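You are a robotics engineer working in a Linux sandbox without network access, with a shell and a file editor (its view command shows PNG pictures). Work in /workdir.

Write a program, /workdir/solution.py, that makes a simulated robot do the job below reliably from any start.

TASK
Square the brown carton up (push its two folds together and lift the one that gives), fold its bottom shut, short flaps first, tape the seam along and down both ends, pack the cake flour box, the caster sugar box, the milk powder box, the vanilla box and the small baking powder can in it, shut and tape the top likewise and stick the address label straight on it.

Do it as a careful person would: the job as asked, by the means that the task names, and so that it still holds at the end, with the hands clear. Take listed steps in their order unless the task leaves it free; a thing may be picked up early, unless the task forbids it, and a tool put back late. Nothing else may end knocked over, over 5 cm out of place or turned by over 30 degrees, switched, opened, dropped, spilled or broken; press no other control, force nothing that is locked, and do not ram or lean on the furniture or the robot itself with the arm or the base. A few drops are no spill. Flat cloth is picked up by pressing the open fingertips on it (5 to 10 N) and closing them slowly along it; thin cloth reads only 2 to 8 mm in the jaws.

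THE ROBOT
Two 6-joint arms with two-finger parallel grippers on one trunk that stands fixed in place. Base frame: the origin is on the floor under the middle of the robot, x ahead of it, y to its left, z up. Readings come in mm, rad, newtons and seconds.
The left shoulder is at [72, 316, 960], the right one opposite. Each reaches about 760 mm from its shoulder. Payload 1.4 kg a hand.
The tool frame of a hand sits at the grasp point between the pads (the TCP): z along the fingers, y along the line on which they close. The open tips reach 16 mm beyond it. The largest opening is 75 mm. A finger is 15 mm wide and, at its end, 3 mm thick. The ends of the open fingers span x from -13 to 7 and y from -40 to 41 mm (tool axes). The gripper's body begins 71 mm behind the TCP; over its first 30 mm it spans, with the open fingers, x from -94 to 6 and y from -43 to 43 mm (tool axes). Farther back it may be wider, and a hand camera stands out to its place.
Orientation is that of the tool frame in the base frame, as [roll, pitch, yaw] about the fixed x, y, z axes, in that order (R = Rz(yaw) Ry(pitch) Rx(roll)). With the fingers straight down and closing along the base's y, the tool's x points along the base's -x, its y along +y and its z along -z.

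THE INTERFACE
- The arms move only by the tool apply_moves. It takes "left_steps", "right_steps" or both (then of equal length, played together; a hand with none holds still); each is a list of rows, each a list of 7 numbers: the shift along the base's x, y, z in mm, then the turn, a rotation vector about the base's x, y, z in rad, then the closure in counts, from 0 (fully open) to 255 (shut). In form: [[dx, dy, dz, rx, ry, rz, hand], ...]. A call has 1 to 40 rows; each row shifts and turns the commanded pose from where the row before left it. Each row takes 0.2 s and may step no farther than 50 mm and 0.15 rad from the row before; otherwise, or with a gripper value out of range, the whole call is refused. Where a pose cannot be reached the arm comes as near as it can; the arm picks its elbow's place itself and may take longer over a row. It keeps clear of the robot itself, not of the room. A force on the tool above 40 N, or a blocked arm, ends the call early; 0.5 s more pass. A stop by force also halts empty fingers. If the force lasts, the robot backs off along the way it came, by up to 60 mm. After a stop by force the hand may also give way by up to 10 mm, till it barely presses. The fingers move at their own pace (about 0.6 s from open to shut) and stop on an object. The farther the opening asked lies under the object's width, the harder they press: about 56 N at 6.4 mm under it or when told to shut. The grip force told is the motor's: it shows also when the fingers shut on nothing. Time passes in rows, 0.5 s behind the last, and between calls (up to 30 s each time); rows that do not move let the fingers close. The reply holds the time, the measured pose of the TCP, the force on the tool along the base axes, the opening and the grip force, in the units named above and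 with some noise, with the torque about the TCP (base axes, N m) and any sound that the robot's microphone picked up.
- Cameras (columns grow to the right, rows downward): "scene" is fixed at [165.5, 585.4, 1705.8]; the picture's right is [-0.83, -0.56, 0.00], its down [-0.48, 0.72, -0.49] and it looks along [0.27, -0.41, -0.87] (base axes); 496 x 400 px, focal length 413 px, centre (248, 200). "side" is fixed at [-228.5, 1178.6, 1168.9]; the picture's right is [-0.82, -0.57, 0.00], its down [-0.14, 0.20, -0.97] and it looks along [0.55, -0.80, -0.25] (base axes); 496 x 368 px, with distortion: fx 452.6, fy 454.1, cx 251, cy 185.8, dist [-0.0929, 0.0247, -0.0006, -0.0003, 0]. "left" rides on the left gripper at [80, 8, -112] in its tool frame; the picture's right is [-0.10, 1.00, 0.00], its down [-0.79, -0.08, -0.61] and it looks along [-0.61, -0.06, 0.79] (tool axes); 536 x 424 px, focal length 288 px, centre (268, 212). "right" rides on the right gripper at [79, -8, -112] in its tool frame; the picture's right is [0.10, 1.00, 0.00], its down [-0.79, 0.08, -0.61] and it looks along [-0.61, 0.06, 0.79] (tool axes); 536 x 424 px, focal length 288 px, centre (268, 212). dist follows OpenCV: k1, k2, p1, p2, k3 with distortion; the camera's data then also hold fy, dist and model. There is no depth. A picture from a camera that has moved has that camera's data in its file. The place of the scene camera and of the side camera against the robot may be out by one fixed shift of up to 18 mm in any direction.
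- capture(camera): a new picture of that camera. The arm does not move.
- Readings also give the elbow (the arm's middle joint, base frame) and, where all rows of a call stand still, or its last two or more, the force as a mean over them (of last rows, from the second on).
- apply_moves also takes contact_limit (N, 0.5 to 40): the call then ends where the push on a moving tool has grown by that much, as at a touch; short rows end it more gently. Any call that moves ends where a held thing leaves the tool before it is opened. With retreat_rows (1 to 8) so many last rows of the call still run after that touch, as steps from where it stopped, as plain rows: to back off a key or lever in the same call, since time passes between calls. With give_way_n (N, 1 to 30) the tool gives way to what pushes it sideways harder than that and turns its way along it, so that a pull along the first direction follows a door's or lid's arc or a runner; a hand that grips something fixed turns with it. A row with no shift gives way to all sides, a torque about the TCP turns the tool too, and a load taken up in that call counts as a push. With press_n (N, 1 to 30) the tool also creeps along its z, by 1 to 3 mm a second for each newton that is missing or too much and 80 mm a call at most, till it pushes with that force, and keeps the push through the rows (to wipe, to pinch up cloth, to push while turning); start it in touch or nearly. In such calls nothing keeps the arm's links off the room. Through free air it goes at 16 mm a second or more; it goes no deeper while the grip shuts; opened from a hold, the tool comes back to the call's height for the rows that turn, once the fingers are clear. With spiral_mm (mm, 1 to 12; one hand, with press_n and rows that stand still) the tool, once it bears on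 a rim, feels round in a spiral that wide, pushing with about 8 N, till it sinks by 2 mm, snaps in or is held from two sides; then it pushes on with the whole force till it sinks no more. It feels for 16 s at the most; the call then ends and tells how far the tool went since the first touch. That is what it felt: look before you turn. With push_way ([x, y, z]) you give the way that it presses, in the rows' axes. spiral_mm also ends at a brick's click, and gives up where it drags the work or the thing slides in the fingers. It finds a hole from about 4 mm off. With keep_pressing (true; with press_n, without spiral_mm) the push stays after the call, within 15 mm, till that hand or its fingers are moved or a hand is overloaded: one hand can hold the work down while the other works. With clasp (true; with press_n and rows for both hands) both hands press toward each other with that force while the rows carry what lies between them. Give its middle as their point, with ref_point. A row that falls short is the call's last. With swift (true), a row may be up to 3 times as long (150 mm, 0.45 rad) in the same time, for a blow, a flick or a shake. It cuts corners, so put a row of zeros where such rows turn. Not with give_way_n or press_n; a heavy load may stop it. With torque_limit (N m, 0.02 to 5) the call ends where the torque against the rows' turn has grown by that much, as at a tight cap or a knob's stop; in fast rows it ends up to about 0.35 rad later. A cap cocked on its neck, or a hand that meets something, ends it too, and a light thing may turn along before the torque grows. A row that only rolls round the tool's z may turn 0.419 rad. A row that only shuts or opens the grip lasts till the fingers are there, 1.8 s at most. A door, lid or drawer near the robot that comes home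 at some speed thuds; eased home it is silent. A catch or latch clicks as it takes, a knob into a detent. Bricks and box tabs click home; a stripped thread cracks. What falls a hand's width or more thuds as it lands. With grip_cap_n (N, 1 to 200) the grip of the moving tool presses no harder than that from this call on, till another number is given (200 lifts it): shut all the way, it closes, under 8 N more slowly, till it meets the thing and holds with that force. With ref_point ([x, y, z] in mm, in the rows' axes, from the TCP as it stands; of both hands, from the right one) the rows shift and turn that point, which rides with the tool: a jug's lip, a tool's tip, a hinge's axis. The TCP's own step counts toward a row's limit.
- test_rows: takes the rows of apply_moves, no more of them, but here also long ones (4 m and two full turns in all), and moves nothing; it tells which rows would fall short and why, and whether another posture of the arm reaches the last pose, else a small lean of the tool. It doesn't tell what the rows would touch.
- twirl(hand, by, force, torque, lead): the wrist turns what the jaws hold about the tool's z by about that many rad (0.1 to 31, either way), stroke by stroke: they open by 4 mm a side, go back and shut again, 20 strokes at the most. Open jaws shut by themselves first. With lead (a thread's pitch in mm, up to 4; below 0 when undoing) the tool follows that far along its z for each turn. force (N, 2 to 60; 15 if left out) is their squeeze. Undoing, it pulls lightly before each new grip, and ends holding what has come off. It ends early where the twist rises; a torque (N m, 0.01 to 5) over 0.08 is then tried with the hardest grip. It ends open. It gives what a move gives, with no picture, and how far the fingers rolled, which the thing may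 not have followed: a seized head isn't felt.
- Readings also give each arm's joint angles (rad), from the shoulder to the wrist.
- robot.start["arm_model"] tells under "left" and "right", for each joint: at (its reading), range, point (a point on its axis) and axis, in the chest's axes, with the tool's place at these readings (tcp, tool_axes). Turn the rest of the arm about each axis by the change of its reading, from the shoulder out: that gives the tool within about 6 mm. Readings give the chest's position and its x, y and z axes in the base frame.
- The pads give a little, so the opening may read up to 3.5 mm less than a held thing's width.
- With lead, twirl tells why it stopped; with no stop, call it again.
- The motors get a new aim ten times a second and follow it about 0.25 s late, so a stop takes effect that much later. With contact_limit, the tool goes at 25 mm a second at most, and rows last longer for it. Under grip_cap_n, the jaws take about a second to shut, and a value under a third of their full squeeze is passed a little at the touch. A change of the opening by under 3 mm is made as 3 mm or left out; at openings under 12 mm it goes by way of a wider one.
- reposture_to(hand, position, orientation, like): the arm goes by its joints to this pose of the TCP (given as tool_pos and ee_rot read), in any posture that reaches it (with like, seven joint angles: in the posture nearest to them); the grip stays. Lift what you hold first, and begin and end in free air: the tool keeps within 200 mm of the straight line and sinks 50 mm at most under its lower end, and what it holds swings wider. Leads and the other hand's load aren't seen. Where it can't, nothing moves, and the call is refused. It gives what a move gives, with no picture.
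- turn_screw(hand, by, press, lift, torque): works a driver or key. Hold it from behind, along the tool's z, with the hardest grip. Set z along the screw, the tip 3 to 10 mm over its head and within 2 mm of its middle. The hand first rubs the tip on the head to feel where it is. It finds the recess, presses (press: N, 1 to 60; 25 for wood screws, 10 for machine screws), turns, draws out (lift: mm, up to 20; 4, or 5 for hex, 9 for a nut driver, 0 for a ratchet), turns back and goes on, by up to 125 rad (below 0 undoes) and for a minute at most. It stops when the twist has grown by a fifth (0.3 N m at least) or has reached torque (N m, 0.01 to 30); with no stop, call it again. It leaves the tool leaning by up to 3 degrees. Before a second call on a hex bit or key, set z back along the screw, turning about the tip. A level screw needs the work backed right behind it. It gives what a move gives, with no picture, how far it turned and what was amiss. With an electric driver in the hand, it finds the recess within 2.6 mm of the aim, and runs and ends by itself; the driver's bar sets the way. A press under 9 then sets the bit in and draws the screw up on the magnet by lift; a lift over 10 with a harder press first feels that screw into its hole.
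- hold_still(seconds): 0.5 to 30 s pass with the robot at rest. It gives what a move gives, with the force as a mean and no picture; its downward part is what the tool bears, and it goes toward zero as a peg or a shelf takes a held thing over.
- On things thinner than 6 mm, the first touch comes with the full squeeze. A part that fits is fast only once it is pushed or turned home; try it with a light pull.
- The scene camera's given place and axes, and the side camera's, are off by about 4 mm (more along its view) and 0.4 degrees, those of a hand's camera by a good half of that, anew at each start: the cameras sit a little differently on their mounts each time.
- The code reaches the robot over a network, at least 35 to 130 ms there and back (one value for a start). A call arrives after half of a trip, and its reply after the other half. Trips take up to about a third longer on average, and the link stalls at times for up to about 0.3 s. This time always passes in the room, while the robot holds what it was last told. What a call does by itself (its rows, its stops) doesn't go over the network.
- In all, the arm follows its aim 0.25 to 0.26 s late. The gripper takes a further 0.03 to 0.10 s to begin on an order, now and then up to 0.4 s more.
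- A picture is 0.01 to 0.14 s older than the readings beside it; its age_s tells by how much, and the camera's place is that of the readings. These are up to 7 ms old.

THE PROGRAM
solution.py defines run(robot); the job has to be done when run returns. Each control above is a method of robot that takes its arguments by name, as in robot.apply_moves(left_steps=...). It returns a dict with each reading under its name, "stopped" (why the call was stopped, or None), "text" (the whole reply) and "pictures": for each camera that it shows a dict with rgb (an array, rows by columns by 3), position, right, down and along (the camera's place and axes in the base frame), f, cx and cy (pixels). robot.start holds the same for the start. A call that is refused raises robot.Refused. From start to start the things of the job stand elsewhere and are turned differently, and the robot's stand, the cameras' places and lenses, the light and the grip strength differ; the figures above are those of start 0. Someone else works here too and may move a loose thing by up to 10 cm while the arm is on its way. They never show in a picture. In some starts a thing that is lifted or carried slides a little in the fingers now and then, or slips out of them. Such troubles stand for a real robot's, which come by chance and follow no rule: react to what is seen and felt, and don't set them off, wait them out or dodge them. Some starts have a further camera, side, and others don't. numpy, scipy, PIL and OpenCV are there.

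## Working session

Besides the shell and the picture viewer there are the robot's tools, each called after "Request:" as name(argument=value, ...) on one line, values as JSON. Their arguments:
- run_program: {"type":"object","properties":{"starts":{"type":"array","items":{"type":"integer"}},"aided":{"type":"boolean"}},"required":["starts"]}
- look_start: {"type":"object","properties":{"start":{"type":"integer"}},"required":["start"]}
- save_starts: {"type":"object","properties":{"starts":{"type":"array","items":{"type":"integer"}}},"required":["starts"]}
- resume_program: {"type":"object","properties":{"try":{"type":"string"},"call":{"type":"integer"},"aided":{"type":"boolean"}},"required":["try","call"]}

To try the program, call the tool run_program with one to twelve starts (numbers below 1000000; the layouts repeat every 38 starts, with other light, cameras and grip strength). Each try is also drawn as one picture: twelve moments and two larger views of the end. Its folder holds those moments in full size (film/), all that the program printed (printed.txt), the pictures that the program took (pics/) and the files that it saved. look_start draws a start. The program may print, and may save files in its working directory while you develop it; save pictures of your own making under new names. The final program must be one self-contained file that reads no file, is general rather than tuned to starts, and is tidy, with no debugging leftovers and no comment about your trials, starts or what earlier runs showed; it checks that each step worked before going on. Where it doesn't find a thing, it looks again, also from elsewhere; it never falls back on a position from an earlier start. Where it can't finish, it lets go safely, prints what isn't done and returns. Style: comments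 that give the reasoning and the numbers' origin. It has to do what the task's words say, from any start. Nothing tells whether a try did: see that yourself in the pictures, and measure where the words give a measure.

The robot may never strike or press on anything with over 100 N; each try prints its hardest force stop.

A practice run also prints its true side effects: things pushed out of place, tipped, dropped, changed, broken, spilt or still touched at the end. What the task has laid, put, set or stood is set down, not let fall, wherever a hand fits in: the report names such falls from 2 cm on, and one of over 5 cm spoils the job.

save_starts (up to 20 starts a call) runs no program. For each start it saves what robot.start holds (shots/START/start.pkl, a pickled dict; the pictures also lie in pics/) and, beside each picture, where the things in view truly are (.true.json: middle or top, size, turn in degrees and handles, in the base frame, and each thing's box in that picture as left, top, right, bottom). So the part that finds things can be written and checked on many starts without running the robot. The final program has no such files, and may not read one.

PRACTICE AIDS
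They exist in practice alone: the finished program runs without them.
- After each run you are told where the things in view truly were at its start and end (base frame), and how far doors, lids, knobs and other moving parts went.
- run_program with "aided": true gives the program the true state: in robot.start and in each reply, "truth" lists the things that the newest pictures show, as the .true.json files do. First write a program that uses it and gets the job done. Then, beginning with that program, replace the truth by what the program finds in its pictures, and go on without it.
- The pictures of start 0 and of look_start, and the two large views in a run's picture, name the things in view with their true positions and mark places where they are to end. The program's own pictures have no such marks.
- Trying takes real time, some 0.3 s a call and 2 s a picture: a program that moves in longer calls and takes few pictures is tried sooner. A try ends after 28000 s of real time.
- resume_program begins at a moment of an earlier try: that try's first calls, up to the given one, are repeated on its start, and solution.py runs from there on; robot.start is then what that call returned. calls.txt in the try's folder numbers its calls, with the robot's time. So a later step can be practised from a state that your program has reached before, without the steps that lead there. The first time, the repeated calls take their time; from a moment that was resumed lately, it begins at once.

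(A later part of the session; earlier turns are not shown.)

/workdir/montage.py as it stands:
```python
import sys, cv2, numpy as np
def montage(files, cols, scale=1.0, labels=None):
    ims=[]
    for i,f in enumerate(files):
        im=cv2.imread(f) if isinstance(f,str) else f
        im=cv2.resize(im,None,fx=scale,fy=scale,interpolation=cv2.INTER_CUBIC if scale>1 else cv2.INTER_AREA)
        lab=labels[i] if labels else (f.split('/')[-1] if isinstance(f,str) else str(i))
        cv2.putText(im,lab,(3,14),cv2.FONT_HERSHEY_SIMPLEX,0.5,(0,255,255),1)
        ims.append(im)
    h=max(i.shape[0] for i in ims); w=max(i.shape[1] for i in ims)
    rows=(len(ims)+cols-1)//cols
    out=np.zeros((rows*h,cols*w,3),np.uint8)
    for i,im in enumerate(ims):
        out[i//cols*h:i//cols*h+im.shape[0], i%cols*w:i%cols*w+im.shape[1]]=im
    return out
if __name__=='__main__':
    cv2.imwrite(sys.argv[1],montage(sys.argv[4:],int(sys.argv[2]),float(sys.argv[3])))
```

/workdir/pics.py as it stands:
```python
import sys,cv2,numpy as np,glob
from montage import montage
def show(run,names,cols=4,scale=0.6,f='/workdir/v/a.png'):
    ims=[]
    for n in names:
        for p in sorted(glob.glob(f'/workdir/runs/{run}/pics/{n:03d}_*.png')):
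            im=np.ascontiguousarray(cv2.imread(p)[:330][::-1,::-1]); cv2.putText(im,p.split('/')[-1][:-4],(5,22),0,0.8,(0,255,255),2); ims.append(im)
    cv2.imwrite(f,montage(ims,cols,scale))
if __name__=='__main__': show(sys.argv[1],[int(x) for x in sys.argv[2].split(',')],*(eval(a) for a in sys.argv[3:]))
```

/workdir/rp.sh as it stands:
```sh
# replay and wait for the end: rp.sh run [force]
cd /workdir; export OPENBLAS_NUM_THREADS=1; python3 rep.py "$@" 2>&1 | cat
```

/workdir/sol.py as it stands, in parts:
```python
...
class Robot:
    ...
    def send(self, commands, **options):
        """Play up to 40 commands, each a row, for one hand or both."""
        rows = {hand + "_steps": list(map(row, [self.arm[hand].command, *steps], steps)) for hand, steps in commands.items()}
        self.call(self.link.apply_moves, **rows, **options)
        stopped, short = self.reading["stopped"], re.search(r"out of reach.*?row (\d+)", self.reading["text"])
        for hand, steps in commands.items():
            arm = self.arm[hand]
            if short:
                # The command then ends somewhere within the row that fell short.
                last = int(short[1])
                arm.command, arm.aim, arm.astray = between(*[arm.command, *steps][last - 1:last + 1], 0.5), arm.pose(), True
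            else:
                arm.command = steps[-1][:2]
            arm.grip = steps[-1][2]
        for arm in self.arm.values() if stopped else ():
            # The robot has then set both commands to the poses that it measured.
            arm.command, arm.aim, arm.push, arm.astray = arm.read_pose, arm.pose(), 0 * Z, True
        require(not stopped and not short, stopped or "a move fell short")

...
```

```bash
cd /workdir && cat src/l_pack.py; sed -n 60,100p rep.py
```

```text
# ----------------------------------------------------------------------------------------------
# Packing. The hand is 200 mm long with its camera, so the flaps are first bent out of its way.
# ----------------------------------------------------------------------------------------------
def spreading(carton, hand, tilt, angle, gap=0.0, height=0.0, force=0.0):
    """The left fingertip inside the far flap, the right one inside the near flap."""
    wall = FAR if hand == LEFT else NEAR
    (crease, way, _), inward = carton.flap(wall, angle), -carton.wall(wall)[1]
    R = rot(cross(Z, inward), -10) @ from_the_end(hand, carton.along, tilt)
    return *touching(crease + 52 * way + gap * inward + height * Z, inward, R), -force * inward


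def spreading_work(hand):
    places = (0, 15, 45), (-22, 0, 0)
    return Work(lambda carton, tilt: [{hand: spreading(carton, hand, tilt, *place)} for place in places], (33, 40))


def splaying(carton, tilts, angle, gap=0.0, height=0.0, force=0.0):
    """Each fingertip inside its short flap."""
    return {hand: (*shifted(short_flap_splay(carton, hand, angle, tilt, gap), height * Z), force * carton.flap(hand, angle)[2])
            for hand, tilt in zip(SIDE, tilts)}


SPREAD = {hand: spreading_work(hand) for hand in SIDE}
SPLAY = Work(lambda carton, *tilts: [splaying(carton, tilts, 0, 20, 45), splaying(carton, tilts, -52)], (12, 24), (26, 38, 14))
OPENING = [*SPREAD.values(), SPLAY]


def spread_long_flaps(job):
    """Leaning in ever so little, they would jam the short flaps."""
    arrange(job, SPREAD.values(), [SPLAY, *packing(job, SLOTS)])
    carton, tilts = job.carton, {hand: job.choose(SPREAD[hand])[0] for hand in SIDE}

    def stage(angle, *more):
        return {hand: spreading(carton, hand, tilts[hand], angle, *more) for hand in SIDE}

    for arm in job.arm.values():
        arm.grip, arm.touch = SHUT, TIP
    job.approach({hand: pose[:2] for hand, pose in stage(None, 15, 45).items()})
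    job.lead_both(stage(None, 15), stage(None, 6), stage(-22, 0, 0, 6), speed=60, wait=2)
    job.pause(CREEP / 2)
    job.lead_both(stage(None, 4), stage(None, 8, 45), speed=70)
    job.locate(CARTON, carton.folded(near=-8, far=-8))
    require(max(job.carton.flaps[UP, NEAR], job.carton.flaps[UP, FAR]) < 1, "a long flap still leans in")


def splay_short_flaps(job):
    """To their stop at 45 degrees, from where they come back to 35. That takes some 6 N."""
    arrange(job, [SPLAY], packing(job, SLOTS))
    carton = job.carton
    stage, first = partial(splaying, carton, job.choose(SPLAY)), min(carton.flaps[UP, hand] for hand in SIDE)
    job.approach({hand: pose[:2] for hand, pose in stage(None, 20, 45).items()})
    pushes = [stage(first + share * (-52 - first), force=7 * share) for share in np.linspace(0.2, 1, 5)]
    job.lead_both(stage(None, 16), stage(None), *pushes, speed=70, wait=2)
    job.pause(CREEP / 2)
    job.lead_both(stage(-40, force=2), stage(-25), stage(-25, 25, 30), speed=90)
    job.locate(CARTON, carton.folded(left=-34, right=-34))
    require(max(job.carton.flaps[UP, hand] for hand in SIDE) < -14, "a short flap is still in the way")


# Where the goods go, in this order: along the seam, away from the robot, and over the carton's floor.
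# The boxes lie lengthwise in two rows with room for a finger between them; the can stands on the flour.
# The long boxes go to the left end, for there the hand's camera must stay back from the flap.
SLOTS = {FLOUR: (46, 36, 0), SUGAR: (46, -37, 0), MILK: (-47, -40, 0), VANILLA: (-59, 40, 0), CAN: (20, 38, 40)}
GOODS_GRIP = 16     # N: twenty times the heaviest box's weight, and gentle on card


def size_of(name):
    return GOODS[name].bulk[0].size


def slot(carton, name, lean=0.0):
    """A good in its place; leant, its top tips toward the carton's middle and it stands on its inner edge."""
    (along, away, height), size = SLOTS[name], size_of(name)
    middle = carton.p + along * carton.along + away * carton.away + (height + size[2] / 2 + CARD - HIGH / 2) * Z
    edge, tip = np.sign(away) * size[1] / 2 * carton.away + size[2] / 2 * Z, rot(carton.along, -np.sign(away) * lean)
    return GOODS[name].at(middle - edge + tip @ edge, tip @ np.column_stack([carton.along, -carton.away, Z]))


def goods_grasp(good, pitch, offset, depth=17.0):
    """Across the good's width, the tips so deep; pitched, so that the hand's body rises clear of the right flap."""
    return good.p + good.R @ vec(offset, 0, good.bulk[0].size[2] / 2 + 16 - depth), good.R @ rot(Y, pitch) @ frame(-Z, x=X)


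def lowering(carton, name, lean, grasp, heights):
    """The hand so high over a good's place. At the top, the wrist's range asks for a pitch of 25 degrees."""
    good, heights = slot(carton, name, lean), np.minimum(heights, 185 - SLOTS[name][2])
    (p, R), more = goods_grasp(good, *grasp), max(25 - grasp[0], 0)
    return [(p + height * good.R[:, 2], rot(good.R[:, 1], more * max(height - 25, 0) / 160) @ R) for height in heights]


# The grasps, as pitch and offset, with which the hand's camera clears the left flap and its fingers the right one.
GRASPS = {FLOUR: ((0, -11), (5, -22), (10, -30)), SUGAR: ((0, -11), (5, -20), (10, -28)),
          MILK: ((25, 0), (20, 14), (15, 22), (30, -8)), VANILLA: ((25, 11), (30, 4), (20, 22)), CAN: ((10, 0), (0, 0), (15, 0))}


def picking(good, pitch, offset, turn, cant, righted):
    """Poses at a good, and before and over it.

    Canted sideways, the hand reaches farther; righted from its pitch, it clears the robot. The good tips into line later.
    """
    good = good.changed(vec(0, 0, 0, 0, 0, turn))
    pose, tip = goods_grasp(good, pitch - righted, offset), rot(good.R[:, 0], cant)
    grasp = with_point(pose[0] + pose[1] @ TIP, tip @ pose[1])
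    return grasp, shifted(grasp, 32 * tip[:, 2]), shifted(grasp, 42 * tip[:, 2] + 15 * Z)


def best_picking(job, name, grasp, beside):
    """The room that is left at best, and for that the spare opening of the jaws and how the hand is turned."""
    def room(spare, *turns):
        stages = [{LEFT: pose, **beside} for pose in picking(job.things[name], *grasp, *turns)]
        return min(EASY, job.ease(stages, (name, "tray", "table"), size_of(name)[1] + spare))

    choices = product((22, 14), range(0, 360, 20 if name == CAN else 180), (0, -7, 7, -14, 14, -20, 20), {0, grasp[0]})
    return max(((room(*choice), *choice) for choice in choices), key=lambda c: c[0] + (c[1] - abs(c[3])) / 4 - c[4] / 3)


def packing(job, names):
    """Lowering these goods into the carton, and fetching them from beside its splayed flaps."""
    def works(name):
        poses = picking(job.things[name], *GRASPS[name][0], *best_picking(job, name, GRASPS[name][0], {})[2:])
        return (Work(lambda carton, grasp: [{LEFT: pose} for pose in lowering(carton, name, 12, grasp, (0, 80, 185))],
                     GRASPS[name]),
                Work(lambda carton: [{LEFT: pose, CARTON: carton.folded(left=-38, near=-10, far=-10)} for pose in poses],
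                     touches=(*GOODS, "tray", "table", "robot"), slack=np.inf))

    return [work for name in names for work in works(name)]


def way_in(job, name):
    """The lean, the grasp's pitch and offset, and the picking that keep the hand farthest from all else."""
    # Flaps and walls are thickened outward, so that a finger that pokes through one shows as deep in it.
    panels = job.carton.boxes()
    boxes = [Box(panel.p + 38 * panel.R[:, 1], panel.R, panel.size + 76 * Y) for panel in panels[:4] + panels[8:]]
    boxes += [box for packed in job.packed for box in slot(job.carton, packed).boxes()]
    pickings = {grasp: best_picking(job, name, grasp, {CARTON: job.carton}) for grasp in GRASPS[name]}

    def score(lean, grasp):
        poses = lowering(job.carton, name, lean, grasp, (0, 25, 50, 80, 110, 185))
        gap = min(gaps(arm_balls(LEFT, joints_for(LEFT, *pose)[0], size_of(name)[1] + 6), boxes).min() for pose in poses[:-1])
        reach = min(job.arm[LEFT].room(pose) for pose in poses)
        room, *_, righted = pickings[grasp]
        return min(gap, 8) + 2 * min(room, ENOUGH) + 300 * min(reach, 0.05) - 0.05 * lean - 0.1 * (abs(grasp[1]) + righted)

    lean, grasp = max(product((8, 11, 14), pickings), key=lambda choice: score(*choice))
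    return lean, *grasp, *pickings[grasp][1:]


def has_good(job, name):
    """The pads give by up to 3.5 mm; canted jaws span a box on the slant, which is up to 8 mm more."""
    return -5 < job.arm[LEFT].width - size_of(name)[1] < 9


def let_go_of(job, name):
    arm, wider = job.arm[LEFT], jaws(max(size_of(name)[1] + 9, job.arm[LEFT].width + 6))
    arm.held, arm.load = None, (0.0, 0 * Z)
    job.grip({LEFT: wider}, wait=3)
    job.grip({LEFT: wider}, wait=1, grip_cap_n=200)


def stow(job, name, lean, grasp):
    job.bring(LEFT, lambda carton: lowering(carton, name, lean, grasp, [185])[0])
    require(has_good(job, name), "it slipped out of the fingers")
    # A hand that stops short has set the good on its neighbour: there is room toward the right end.
    for along in (0, -9):
        low, down = (shifted(pose, along * job.carton.along) for pose in lowering(job.carton, name, lean, grasp, (42, -1)))
        job.lead(LEFT, low, speed=90, wait=1)
        job.settle(LEFT, tries=1)
        job.lead(LEFT, down, speed=40, wait=1)
        if job.arm[LEFT].pose()[0][2] < down[0][2] + 13:
            break


def note_packed(job, name):
    job.packed.append(name)
    job.forget(name)


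def look_inside(job, name):
    """Look down into the carton, along its seam: for the good in its place, then anywhere.

    The walls hide much of it, so a low merit will do; an empty place gives up to 0.22, and the whole floor 0.32.
    """
    carton, views = job.carton, []
    swing = azimuth(carton.along) - job.bearing(LEFT, carton.p)
    for more, far, turns, least in ((0, 24, range(-12, 13, 4), 0.27), (-15, 150, range(0, 180, 10), 0.36)):
        views += job.pictures(carton.p - 20 * Z, [LEFT], swing + more, 340, 65)
        good, sure = found(slot(carton, name), views, bulk_of(job.things, name), grid(far, far, 6), turns)
        if sure >= least and carton.encloses(good.p):
            return note_packed(job, name)


def pack(job, name):
    waiting = [other for other in SLOTS if other not in job.packed]
    arrange(job, packing(job, [name]), packing(job, waiting[1:]))
    arm, size, good = job.arm[LEFT], size_of(name), job.things[name]
    lean, pitch, offset, spare, turn, cant, righted = way_in(job, name)
    grasp, before, over = picking(good, pitch, offset, turn, cant, righted)
    depth = 17 + size[1] / 2 * sind(abs(cant))
    held = Box(*hold_of(good, goods_grasp(good, pitch - righted, offset, depth)), size)
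    arm.grip, arm.touch = jaws(size[1] + spare), 0 * Z
    job.approach({LEFT: over}, name)
    job.lead(LEFT, before, wait=1)
    job.settle(LEFT, tries=2)
    job.lead(LEFT, grasp, speed=60, wait=1)
    try:
        job.grip({LEFT: SHUT}, wait=6, grip_cap_n=GOODS_GRIP)
        require(has_good(job, name), "the fingers missed it")
        # The goods weigh about as much as water does, less two fifths.
        arm.held, arm.load = np.column_stack([held.corners(), np.full(8, 4)]), (size.prod() / 170000, held.p)
        del job.room.things[name]
        job.lead(LEFT, before, over, speed=100)
        stow(job, name, lean, (pitch, offset, depth))
        require(has_good(job, name), "it slipped out of the fingers")
    except Trouble:
        if has_good(job, name):
            job.withdraw()
            job.travel({LEFT: over})
            job.lead(LEFT, before, grasp, speed=60, wait=2)
        elif arm.held is not None:
            good = job.under_hand(LEFT, good, (held.p, held.R))
        let_go_of(job, name)
        job.note(name, good)
        raise
    let_go_of(job, name)
    job.note(name, slot(job.carton, name))
    job.lead(LEFT, *lowering(job.carton, name, lean, (pitch, offset, depth), [175]), speed=100)
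    require(job.locate(CARTON).encloses(job.things[name].p), "it was set down beside the carton")
    note_packed(job, name)


def pack_goods(job):
    def look_for(name):
        good = job.things[name]
        if job.locate(CARTON).encloses(good.p, 40):
            look_inside(job, name)
        if name not in job.packed:
            neighbours = [other for other in ("tray", *SLOTS) if other != name and other not in job.packed]
            if job.carton.encloses(job.locate_with(neighbours, name, good, good.changed(vec(0, 0, 0, 0, 0, 90)), hands=[LEFT]).p):
                note_packed(job, name)

    job.attempt("spread the long flaps", lambda: spread_long_flaps(job))
    job.attempt("splay the short flaps", lambda: splay_short_flaps(job))
    for name in SLOTS:
        job.attempt(f"pack the {name}", lambda: pack(job, name), lambda: look_for(name), lambda: name in job.packed)
    if any(w in str(t) for w in PHYS):
        for (lo,hi),w in list(FORCE.items()):
            if w in t and lo<=J.link.n<=hi: del FORCE[lo,hi]; raise Trouble(t)
    elif not good: raise Trouble(t)
sol.require=_require; sol.has_gun=lambda a:True; sol.has_good=lambda j,n:not any(lo<=j.link.n<=hi and 'missed it' in w for (lo,hi),w in LOST.items())
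LOST={}
def forced(name):
    f0=getattr(sol,name)
    def f(job,*a):
        r=f0(job,*a)
        for (lo,hi),w in list(FORCE.items()):
            if w==name and lo<=job.link.n<=hi: del FORCE[lo,hi]; raise Trouble('forced '+name)
        return r
    setattr(sol,name,f)
forced('tape_up_wall')
def replay(run,force={},upto=99):
    global J
    FORCE.update(force); LOST.update(force); out='/workdir/runs/rep_start'+run.split('start')[-1]; os.makedirs(out,exist_ok=True); os.chdir(out); dev.MOVES=open('moves.txt','w')
    sys.stdout=open('log.txt','w',buffering=1); J=job=Rep(Link(run))
    try:
        for k,(name,step) in enumerate(STEPS[:upto]):
            dev.VIEWS.clear(); step(job); print('==',name,job.link.n)
            if k==0: dev.record('survey',job); print({n:brief(t) for n,t in job.things.items()})
    except (End,Trouble) as e: print('END',repr(e))
    else: print('END')
    if TRIAL: os.write(TRIAL[0],b'k')
def calibrated(run):
    """job after look_round, and a function giving any recorded view"""
    global J
    J=job=Rep(Link(run)); files=list(job.link.files); look_round(job)
    def view(n,width=0):
        job.link.files=[f for f in files if f[0]>=n]; h=LEFT if 'left' in os.path.basename(job.link.files[0][1]) else RIGHT
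        o=job.arm[OTHER[h]]; o.aim=PARKED[OTHER[h]]; job.arm[h].width=width; th,job.things=job.things,{}
        v=job.look(h); job.things=th; v.tool=job.arm[h].pose(); return v
    return job,view
if __name__=='__main__': replay(sys.argv[1],*map(eval,sys.argv[2:]))
```

```bash
cd /workdir && (bash rp.sh 118_start306 & bash rp.sh 118_start301 "{}" 4; wait); tail -22 runs/rep_start306/log.txt | cut -c1-200; echo; tail -n +3 runs/rep_start301/log.txt | cut -c1-200
```

```text
#161 bend_short_flap:19 carton (408,-27,865) az104 sk89 48,45,1,-8 m0.62/2v 2s 
#174 fold_short_flaps:14 carton (407,-27,864) az105 sk88 87,90,1,-11 m0.62/2v 2s 
#192 crease:32 carton (412,-25,865) az105 sk88 90,91,40,-8 m0.60/2v 2s 
#209 crease:32 carton (417,-26,864) az106 sk88 87,89,41,28 m0.59/2v 2s 
#223 flatten:26 carton (410,-28,864) az106 sk87 89,89,42,48 m0.62/2v 2s 
== folding the bottom shut 223
#226 find_gun:7 gun (508,-426,779) az-81 m0.93/1v 0s 
#272 release_gun:4 gun (506,-421,779) az-81 m0.94/1v 0s 
#276 check_strip:2 carton (410,-28,864) az107 sk88 -17,88,25,91 m0.57/2v 1s 
   tape ############.   tape ####.
   tape ############.   tape #####
   tape #############   tape #####
#301 act:7 carton (406,-43,865) az-124 sk88 90,90,90,90 m0.54/2v 1s 
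#314 act:7 carton (405,-39,864) az-75 sk88 90,90,90,90 m0.55/2v 1s 
#317 find_gun:7 gun (507,-422,778) az-81 m0.93/1v 0s 
   hold 334 m0.39 [ 1.  -1.3 10.1]
   hold 351 m0.39 [ 0.7 -1.5 10.8]
#361 release_gun:4 gun (506,-422,779) az-81 m0.94/1v 0s 
#365 check_strip:2 carton (405,-38,864) az105 sk88 90,90,90,90 m0.55/2v 1s 
   tape ############.   tape ###..
   tape ############.   tape #####
END End('diverged at /workdir/runs/118_start306/pics/376_left.png, wanted right')

#57 release_gun:4 gun (547,-361,779) az-74 m0.95/1v 0s 
== readying the tape gun 57
#95 find_lying:2 carton (453,53,789) az85 sk36 0,0,0,0 m0.59/2v 11s 
While trying to square the carton up: the carton sprang back out of square.
#101 find_lying:2 carton (451,53,787) az85 sk35 0,0,0,0 m0.59/2v 1s 
   low open_folds:2 (-10, 21, 33) -3
While trying to square the carton up: the hands have no room for the next step.
#106 find_lying:2 carton (451,54,787) az85 sk36 0,0,0,0 m0.57/2v 1s 
   low open_folds:2 (-10, 21, 33) -4
While trying to square the carton up: the hands have no room for the next step.
#111 find_lying:2 carton (451,55,787) az85 sk36 0,0,0,0 m0.57/2v 1s 
   low open_folds:2 (-10, 21, 33) -4
While trying to square the carton up: the hands have no room for the next step.
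#117 find_lying:2 carton (451,55,787) az85 sk36 0,0,0,0 m0.56/2v 1s 
   low open_folds:2 (-10, 21, 33) -4
While trying to square the carton up: the hands have no room for the next step.
#122 find_lying:2 carton (451,54,787) az85 sk36 0,0,0,0 m0.58/2v 1s 
   low open_folds:2 (-10, 21, 33) -5
While trying to square the carton up: the hands have no room for the next step.
#127 find_lying:2 carton (451,52,787) az85 sk35 0,0,0,0 m0.57/2v 1s 
   low open_folds:2 (-10, 21, 33) -4
While trying to square the carton up: the hands have no room for the next step.
#133 find_lying:2 carton (451,52,787) az85 sk35 0,0,0,0 m0.57/2v 1s 
   low open_folds:2 (-10, 21, 33) -3
While trying to square the carton up: the hands have no room for the next step.
   (pose off 299 at 137)
   (pose off 154 at 138)
#138 find_lying:2 carton (448,54,788) az88 sk34 0,0,0,0 m0.51/2v 1s 
   low open_folds:2 (-10, 21, 33) -11
While trying to square the carton up: the hands have no room for the next step.
   (pose off 55 at 166)
   (pose off 70 at 167)
#167 find_lying:2 carton (465,117,819) az91 sk92 0,0,0,0 m0.61/2v 11s 
== squaring the carton up 167
#183 handle:19 carton (412,49,867) az115 sk88 2,1,2,-1 m0.67/2v 2s 
== standing it up 183
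END
```

```bash
cd /workdir && grep -n -B22 -A6 reposture runs/118_start306/calls.txt | awk '{print $1,$2,$4}' | sed 's/^[0-9]*[-:]//; s/apply_moves/m/' | tr '\n' ';'; echo; ls runs/118_start306/pics | grep png | tail -75 | sed 's/.png//; s/_left/L/; s/_right/R/' | tr '\n' ' '; echo; sed -n 55,95p runs/118_start301/calls.txt | awk '{print $1,$2,$4}' | sed 's/apply_moves/m/' | tr '\n' ';'
```

```text
422 861.4 capture;423 868.6 m;424 869.6 m;425 870.6 m;426 870.7 capture;427 871.7 m;428 872.7 m;429 873.7 m;430 875.1 m;431 878.6 m;432 880.0 m;433 885.9 m;434 886.9 m;435 887.9 m;436 888.0 capture;437 890.5 m;438 891.5 m;439 893.5 m;440 895.1 m;441 896.1 m;442 897.1 m;443 899.1 m;444 899.9 reposture_to;445 903.6 m;446 908.2 m;447 908.3 capture;448 908.4 capture;449 913.3 m;450 914.1 m;
283R 286R 291L 292R 300L 301R 305L 306R 313L 314R 317R 321R 327R 330L 334R 351R 361R 364L 365R 369R 372R 376L 377R 388L 389R 392L 393R 398L 399R 406L 407R 411L 412R 419L 420R 423L 431L 441L 442R 446L 456L 466L 467R 471L 481L 493L 494R 497L 500L 503L 507L 508R 511L 514L 517L 522L 523R 526L 529L 532L 536L 537R 540L 543L 546L 551L 552R 555L 558L 561L 565L 566R 569L 572L 575L 
55 118.5 m;56 119.7 m;57 120.9 m;58 121.9 m;59 122.9 m;60 123.9 m;61 124.9 m;62 125.9 m;63 127.2 m;64 128.4 m;65 130.4 m;66 132.4 m;67 135.0 m;68 136.0 m;69 142.9 m;70 144.5 m;71 145.7 m;72 148.9 m;73 161.5 hold_still;74 165.1 m;75 168.2 m;76 169.8 m;77 169.8 capture;78 169.9 capture;79 181.0 m;80 182.0 m;81 182.8 m;82 182.9 capture;83 183.0 capture;84 184.7 m;85 185.6 m;86 186.4 m;87 186.5 capture;88 186.6 capture;89 188.3 m;90 189.1 m;91 189.9 m;92 190.0 capture;93 190.1 capture;94 191.8 m;95 192.6 m;
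```

View /workdir/runs/118_start306/film.png

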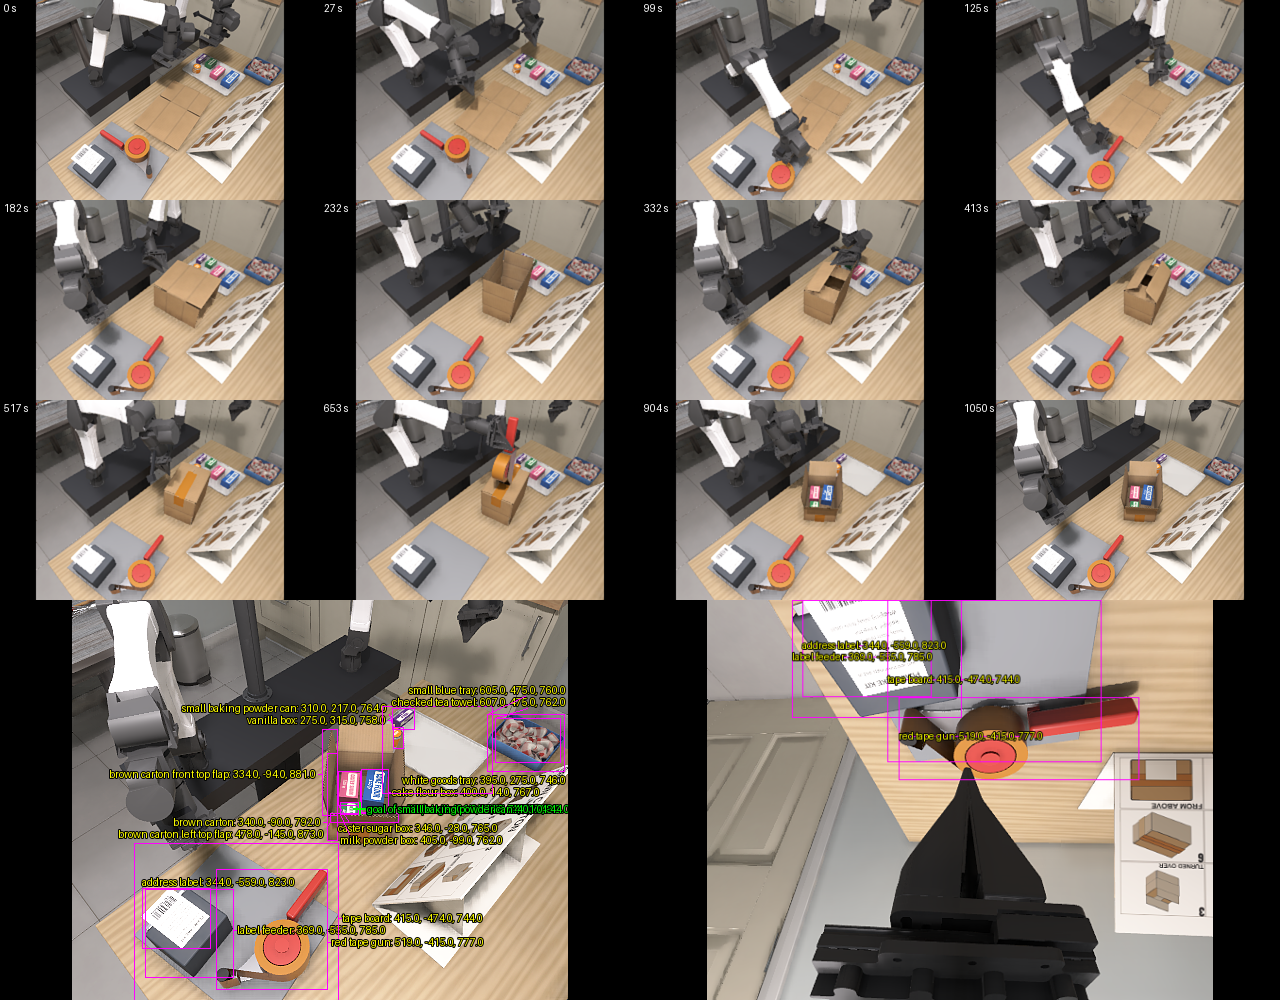

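```bash
cd /workdir && OPENBLAS_NUM_THREADS=1 python3 pics.py 118_start306 493,494,497,500,503,511 3 0.9
```

```text
(no output)
```

View /workdir/v/a.png

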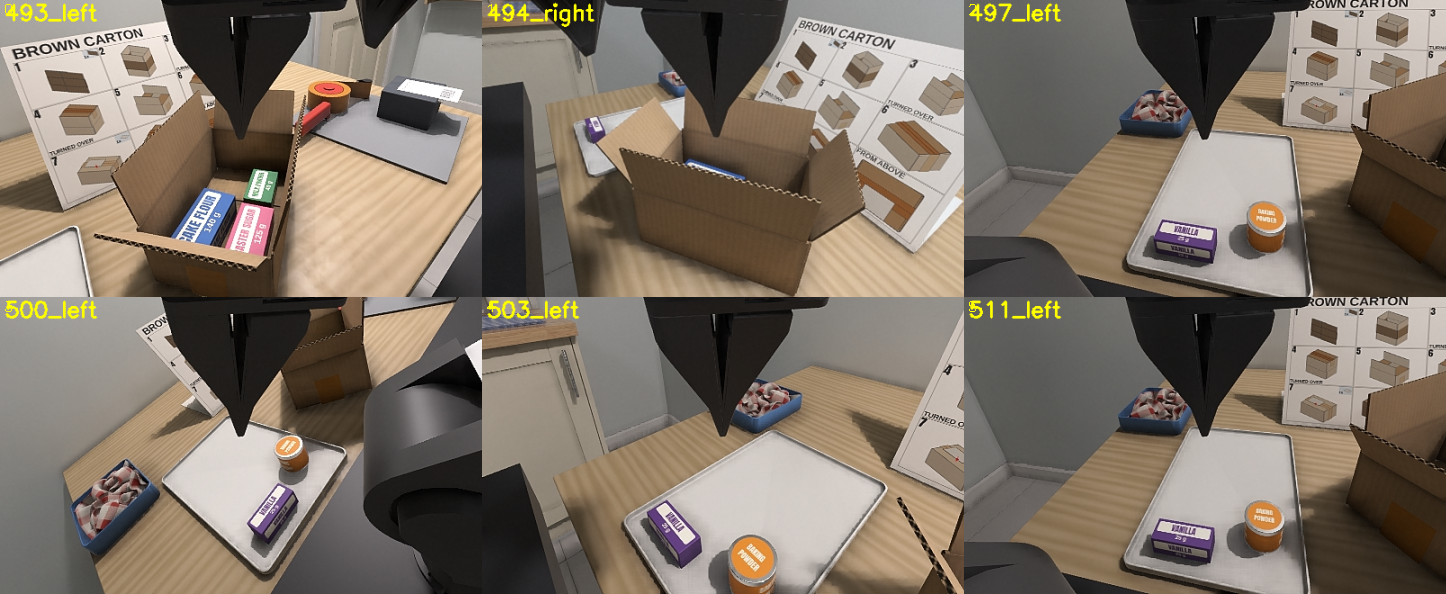

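```bash
cd /workdir && cat > solution.py <<'E'
def run(robot):
    s=robot.start
    print([l for l in s['text'].split('\n') if not l.startswith(('right','chest','left_torque','left_elbow'))])
E
cp solution.py peek2.py
```

```text
(no output)
```

Request:
resume_program(try="118_start306", call=439)

```text
start 306: the program ran to its end; ended at 894 s after 0 calls; force stops 0; side effects: kit milk is still touched; picture: runs/120_start306/film.png
truly, at the start (base frame, mm): brown carton middle [401.0, -24.0, 742.0], turned -81.0 degrees; cake flour box middle [505.0, 275.0, 764.0], turned -90.0 degrees; brown carton inside top [357.0, -31.0, 818.0], turned -81.0 degrees; caster sugar box middle [420.0, 275.0, 761.0], turned -90.0 degrees; milk powder box middle [343.0, 320.0, 759.0], turned -90.0 degrees; vanilla box middle [275.0, 315.0, 758.0], turned -90.0 degrees; small baking powder can middle [310.0, 217.0, 764.0], turned -90.0 degrees; address label middle [344.0, -559.0, 823.0], turned -80.0 degrees; brown carton left bottom flap middle [311.0, -2.0, 748.0], turned to 0.0 degrees (shut 90.0, open 0.0); brown carton front bottom flap middle [313.0, -38.0, 742.0], turned to 0.0 degrees (shut 90.0, open 0.0); white goods tray middle [395.0, 275.0, 746.0], turned -90.0 degrees; brown carton left wall middle [395.0, 11.0, 748.0], turned to 2.0 degrees (shut 90.0, open 0.0); brown carton back bottom flap middle [336.0, -186.0, 751.0], turned to 0.0 degrees (shut 90.0, open 0.0); brown carton right bottom flap middle [345.0, -220.0, 744.0], turned to -0.0 degrees (shut 90.0, open 0.0); brown carton back wall middle [424.0, -172.0, 751.0], turned to 178.0 degrees (shut 90.0, open 0.0); brown carton right wall middle [429.0, -207.0, 744.0],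 turned to 2.0 degrees (shut 90.0, open 0.0)
truly, at the end (base frame, mm): brown carton middle [340.0, -91.0, 792.0], turned 127.0 degrees; cake flour box middle [404.0, 7.0, 767.0], turned -54.0 degrees; brown carton inside top [401.0, -45.0, 748.0], turned 127.0 degrees; caster sugar box middle [346.0, -28.0, 765.0], turned -53.0 degrees; milk powder box middle [407.0, -99.0, 767.0], turned -53.0 degrees; vanilla box middle [275.0, 315.0, 758.0], turned -90.0 degrees; small baking powder can middle [310.0, 217.0, 764.0], turned -90.0 degrees; address label middle [344.0, -559.0, 823.0], turned -80.0 degrees; brown carton front bottom flap middle [370.0, -68.0, 742.0], turned to 90.1 degrees (shut 90.0, open 0.0); brown carton left bottom flap middle [443.0, -102.0, 746.0], turned to 89.9 degrees (shut 90.0, open 0.0); brown carton left wall middle [467.0, -131.0, 792.0], turned to 87.6 degrees (shut 90.0, open 0.0); brown carton back bottom flap middle [428.0, -16.0, 742.0], turned to 90.2 degrees (shut 90.0, open 0.0); brown carton back wall middle [459.0, 7.0, 792.0], turned to 92.4 degrees (shut 90.0, open 0.0); brown carton right bottom flap middle [356.0, 18.0, 746.0], turned to 89.9 degrees (shut 90.0, open 0.0); brown carton front top flap middle [334.0, -95.0, 881.0], turned to -10.5 degrees (shut 90.0, open 0.0); brown carton left top flap middle [479.0, -146.0, 873.0], turned to -29.0 degrees (shut 90.0, open 0.0)
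truly, parts that move: brown carton left bottom flap turns from 90 (shut) to 0 (open) degrees: 0 at the start, 0 to 143.3 on the way, 89.9 at the end; brown carton front bottom flap turns from 90 (shut) to 0 (open) degrees: 0 at the start, -0.3 to 90.3 on the way, 90.1 at the end; brown carton left wall turns from 90 (shut) to 0 (open) degrees: 2 at the start, 2 to 135 on the way, 87.6 at the end; brown carton back bottom flap turns from 90 (shut) to 0 (open) degrees: 0 at the start, -11.5 to 90.3 on the way, 90.2 at the end; brown carton right bottom flap turns from 90 (shut) to 0 (open) degrees: -0 at the start, -0 to 149.7 on the way, 89.9 at the end; brown carton back wall turns from 90 (shut) to 0 (open) degrees: 178 at the start, 45 to 178 on the way, 92.4 at the end; brown carton right wall turns from 90 (shut) to 0 (open) degrees: 2 at the start, 2 to 135 on the way, 87.6 at the end; brown carton back top flap turns from 90 (shut) to 0 (open) degrees: 0 at the start, -20.7 to 1.5 on the way, -8.8 at the end
['clock: 893.5', 'left_tool_pos: [396.5, -94.2, 785.2]', 'left_ee_rot: [-2.897, 0.38, 2.319]', 'left_contact_force: [1.2, 1.3, 4.5]', 'left_grip_width: 43.6', 'left_grip_force: 11.5', 'left_joint angles: [0.785, 0.963, 0.0, 1.213, 0.593, 1.312, -0.037]', "left joints allow a turn about the tool's z of: [2.094, -2.094]"]
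```

Request:
resume_program(try="118_start306", call=441)

```text
start 306: the program ran to its end; ended at 896 s after 0 calls; force stops 0; side effects: kit carton left bottom is still touched; picture: runs/121_start306/film.png
truly, at the start (base frame, mm): brown carton middle [401.0, -24.0, 742.0], turned -81.0 degrees; cake flour box middle [505.0, 275.0, 764.0], turned -90.0 degrees; brown carton inside top [357.0, -31.0, 818.0], turned -81.0 degrees; caster sugar box middle [420.0, 275.0, 761.0], turned -90.0 degrees; milk powder box middle [343.0, 320.0, 759.0], turned -90.0 degrees; vanilla box middle [275.0, 315.0, 758.0], turned -90.0 degrees; small baking powder can middle [310.0, 217.0, 764.0], turned -90.0 degrees; address label middle [344.0, -559.0, 823.0], turned -80.0 degrees; brown carton left bottom flap middle [311.0, -2.0, 748.0], turned to 0.0 degrees (shut 90.0, open 0.0); brown carton front bottom flap middle [313.0, -38.0, 742.0], turned to 0.0 degrees (shut 90.0, open 0.0); white goods tray middle [395.0, 275.0, 746.0], turned -90.0 degrees; brown carton left wall middle [395.0, 11.0, 748.0], turned to 2.0 degrees (shut 90.0, open 0.0); brown carton back bottom flap middle [336.0, -186.0, 751.0], turned to 0.0 degrees (shut 90.0, open 0.0); brown carton right bottom flap middle [345.0, -220.0, 744.0], turned to -0.0 degrees (shut 90.0, open 0.0); brown carton back wall middle [424.0, -172.0, 751.0], turned to 178.0 degrees (shut 90.0, open 0.0); brown carton right wall middle [429.0, -207.0, 744.0], turned to 2.0 degrees (shut 90.0, open 0.0)
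truly, at the end (base frame, mm): brown carton middle [340.0, -91.0, 792.0], turned 127.0 degrees; cake flour box middle [401.0, 12.0, 767.0], turned -58.0 degrees; brown carton inside top [401.0, -45.0, 748.0], turned 127.0 degrees; caster sugar box middle [346.0, -28.0, 765.0], turned -53.0 degrees; milk powder box middle [405.0, -100.0, 762.0], turned -53.0 degrees; vanilla box middle [275.0, 315.0, 758.0], turned -90.0 degrees; small baking powder can middle [310.0, 217.0, 764.0], turned -90.0 degrees; address label middle [344.0, -559.0, 823.0], turned -80.0 degrees; brown carton front bottom flap middle [370.0, -68.0, 742.0], turned to 90.1 degrees (shut 90.0, open 0.0); brown carton left bottom flap middle [443.0, -102.0, 746.0], turned to 89.9 degrees (shut 90.0, open 0.0); brown carton back bottom flap middle [428.0, -16.0, 742.0], turned to 90.2 degrees (shut 90.0, open 0.0); brown carton left wall middle [467.0, -131.0, 792.0], turned to 87.6 degrees (shut 90.0, open 0.0); brown carton right bottom flap middle [356.0, 18.0, 746.0], turned to 89.9 degrees (shut 90.0, open 0.0); brown carton back wall middle [459.0, 7.0, 792.0], turned to 92.4 degrees (shut 90.0, open 0.0); brown carton front top flap middle [334.0, -95.0, 881.0], turned to -10.5 degrees (shut 90.0, open 0.0); brown carton left top flap middle [479.0, -146.0, 873.0], turned to -29.0 degrees (shut 90.0, open 0.0)
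truly, parts that move: brown carton left bottom flap turns from 90 (shut) to 0 (open) degrees: 0 at the start, 0 to 89.9 on the way, 89.9 at the end; brown carton front bottom flap turns from 90 (shut) to 0 (open) degrees: 0 at the start, 0 to 90.1 on the way, 90.1 at the end; brown carton left wall turns from 90 (shut) to 0 (open) degrees: 2 at the start, 2 to 87.6 on the way, 87.6 at the end; brown carton back bottom flap turns from 90 (shut) to 0 (open) degrees: 0 at the start, 0 to 90.2 on the way, 90.2 at the end; brown carton right bottom flap turns from 90 (shut) to 0 (open) degrees: -0 at the start, -0 to 89.9 on the way, 89.9 at the end; brown carton back wall turns from 90 (shut) to 0 (open) degrees: 178 at the start, 92.4 to 178 on the way, 92.4 at the end; brown carton right wall turns from 90 (shut) to 0 (open) degrees: 2 at the start, 2 to 2 on the way, 2 at the end; brown carton front top flap turns from 90 (shut) to 0 (open) degrees: -10.5 at the start, -10.5 to -10.5 on the way, -10.5 at the end
['clock: 896.1', 'left_tool_pos: [394.2, -91.5, 773.1]', 'left_ee_rot: [-2.895, 0.407, 2.321]', 'left_contact_force: [3.5, -2.1, 4.0]', 'left_grip_width: 54.4', 'left_grip_force: 0.1', 'left_joint angles: [0.784, 0.946, 0.0, 1.304, 0.492, 1.311, -0.035]', "left joints allow a turn about the tool's z of: [2.094, -2.094]"]
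```

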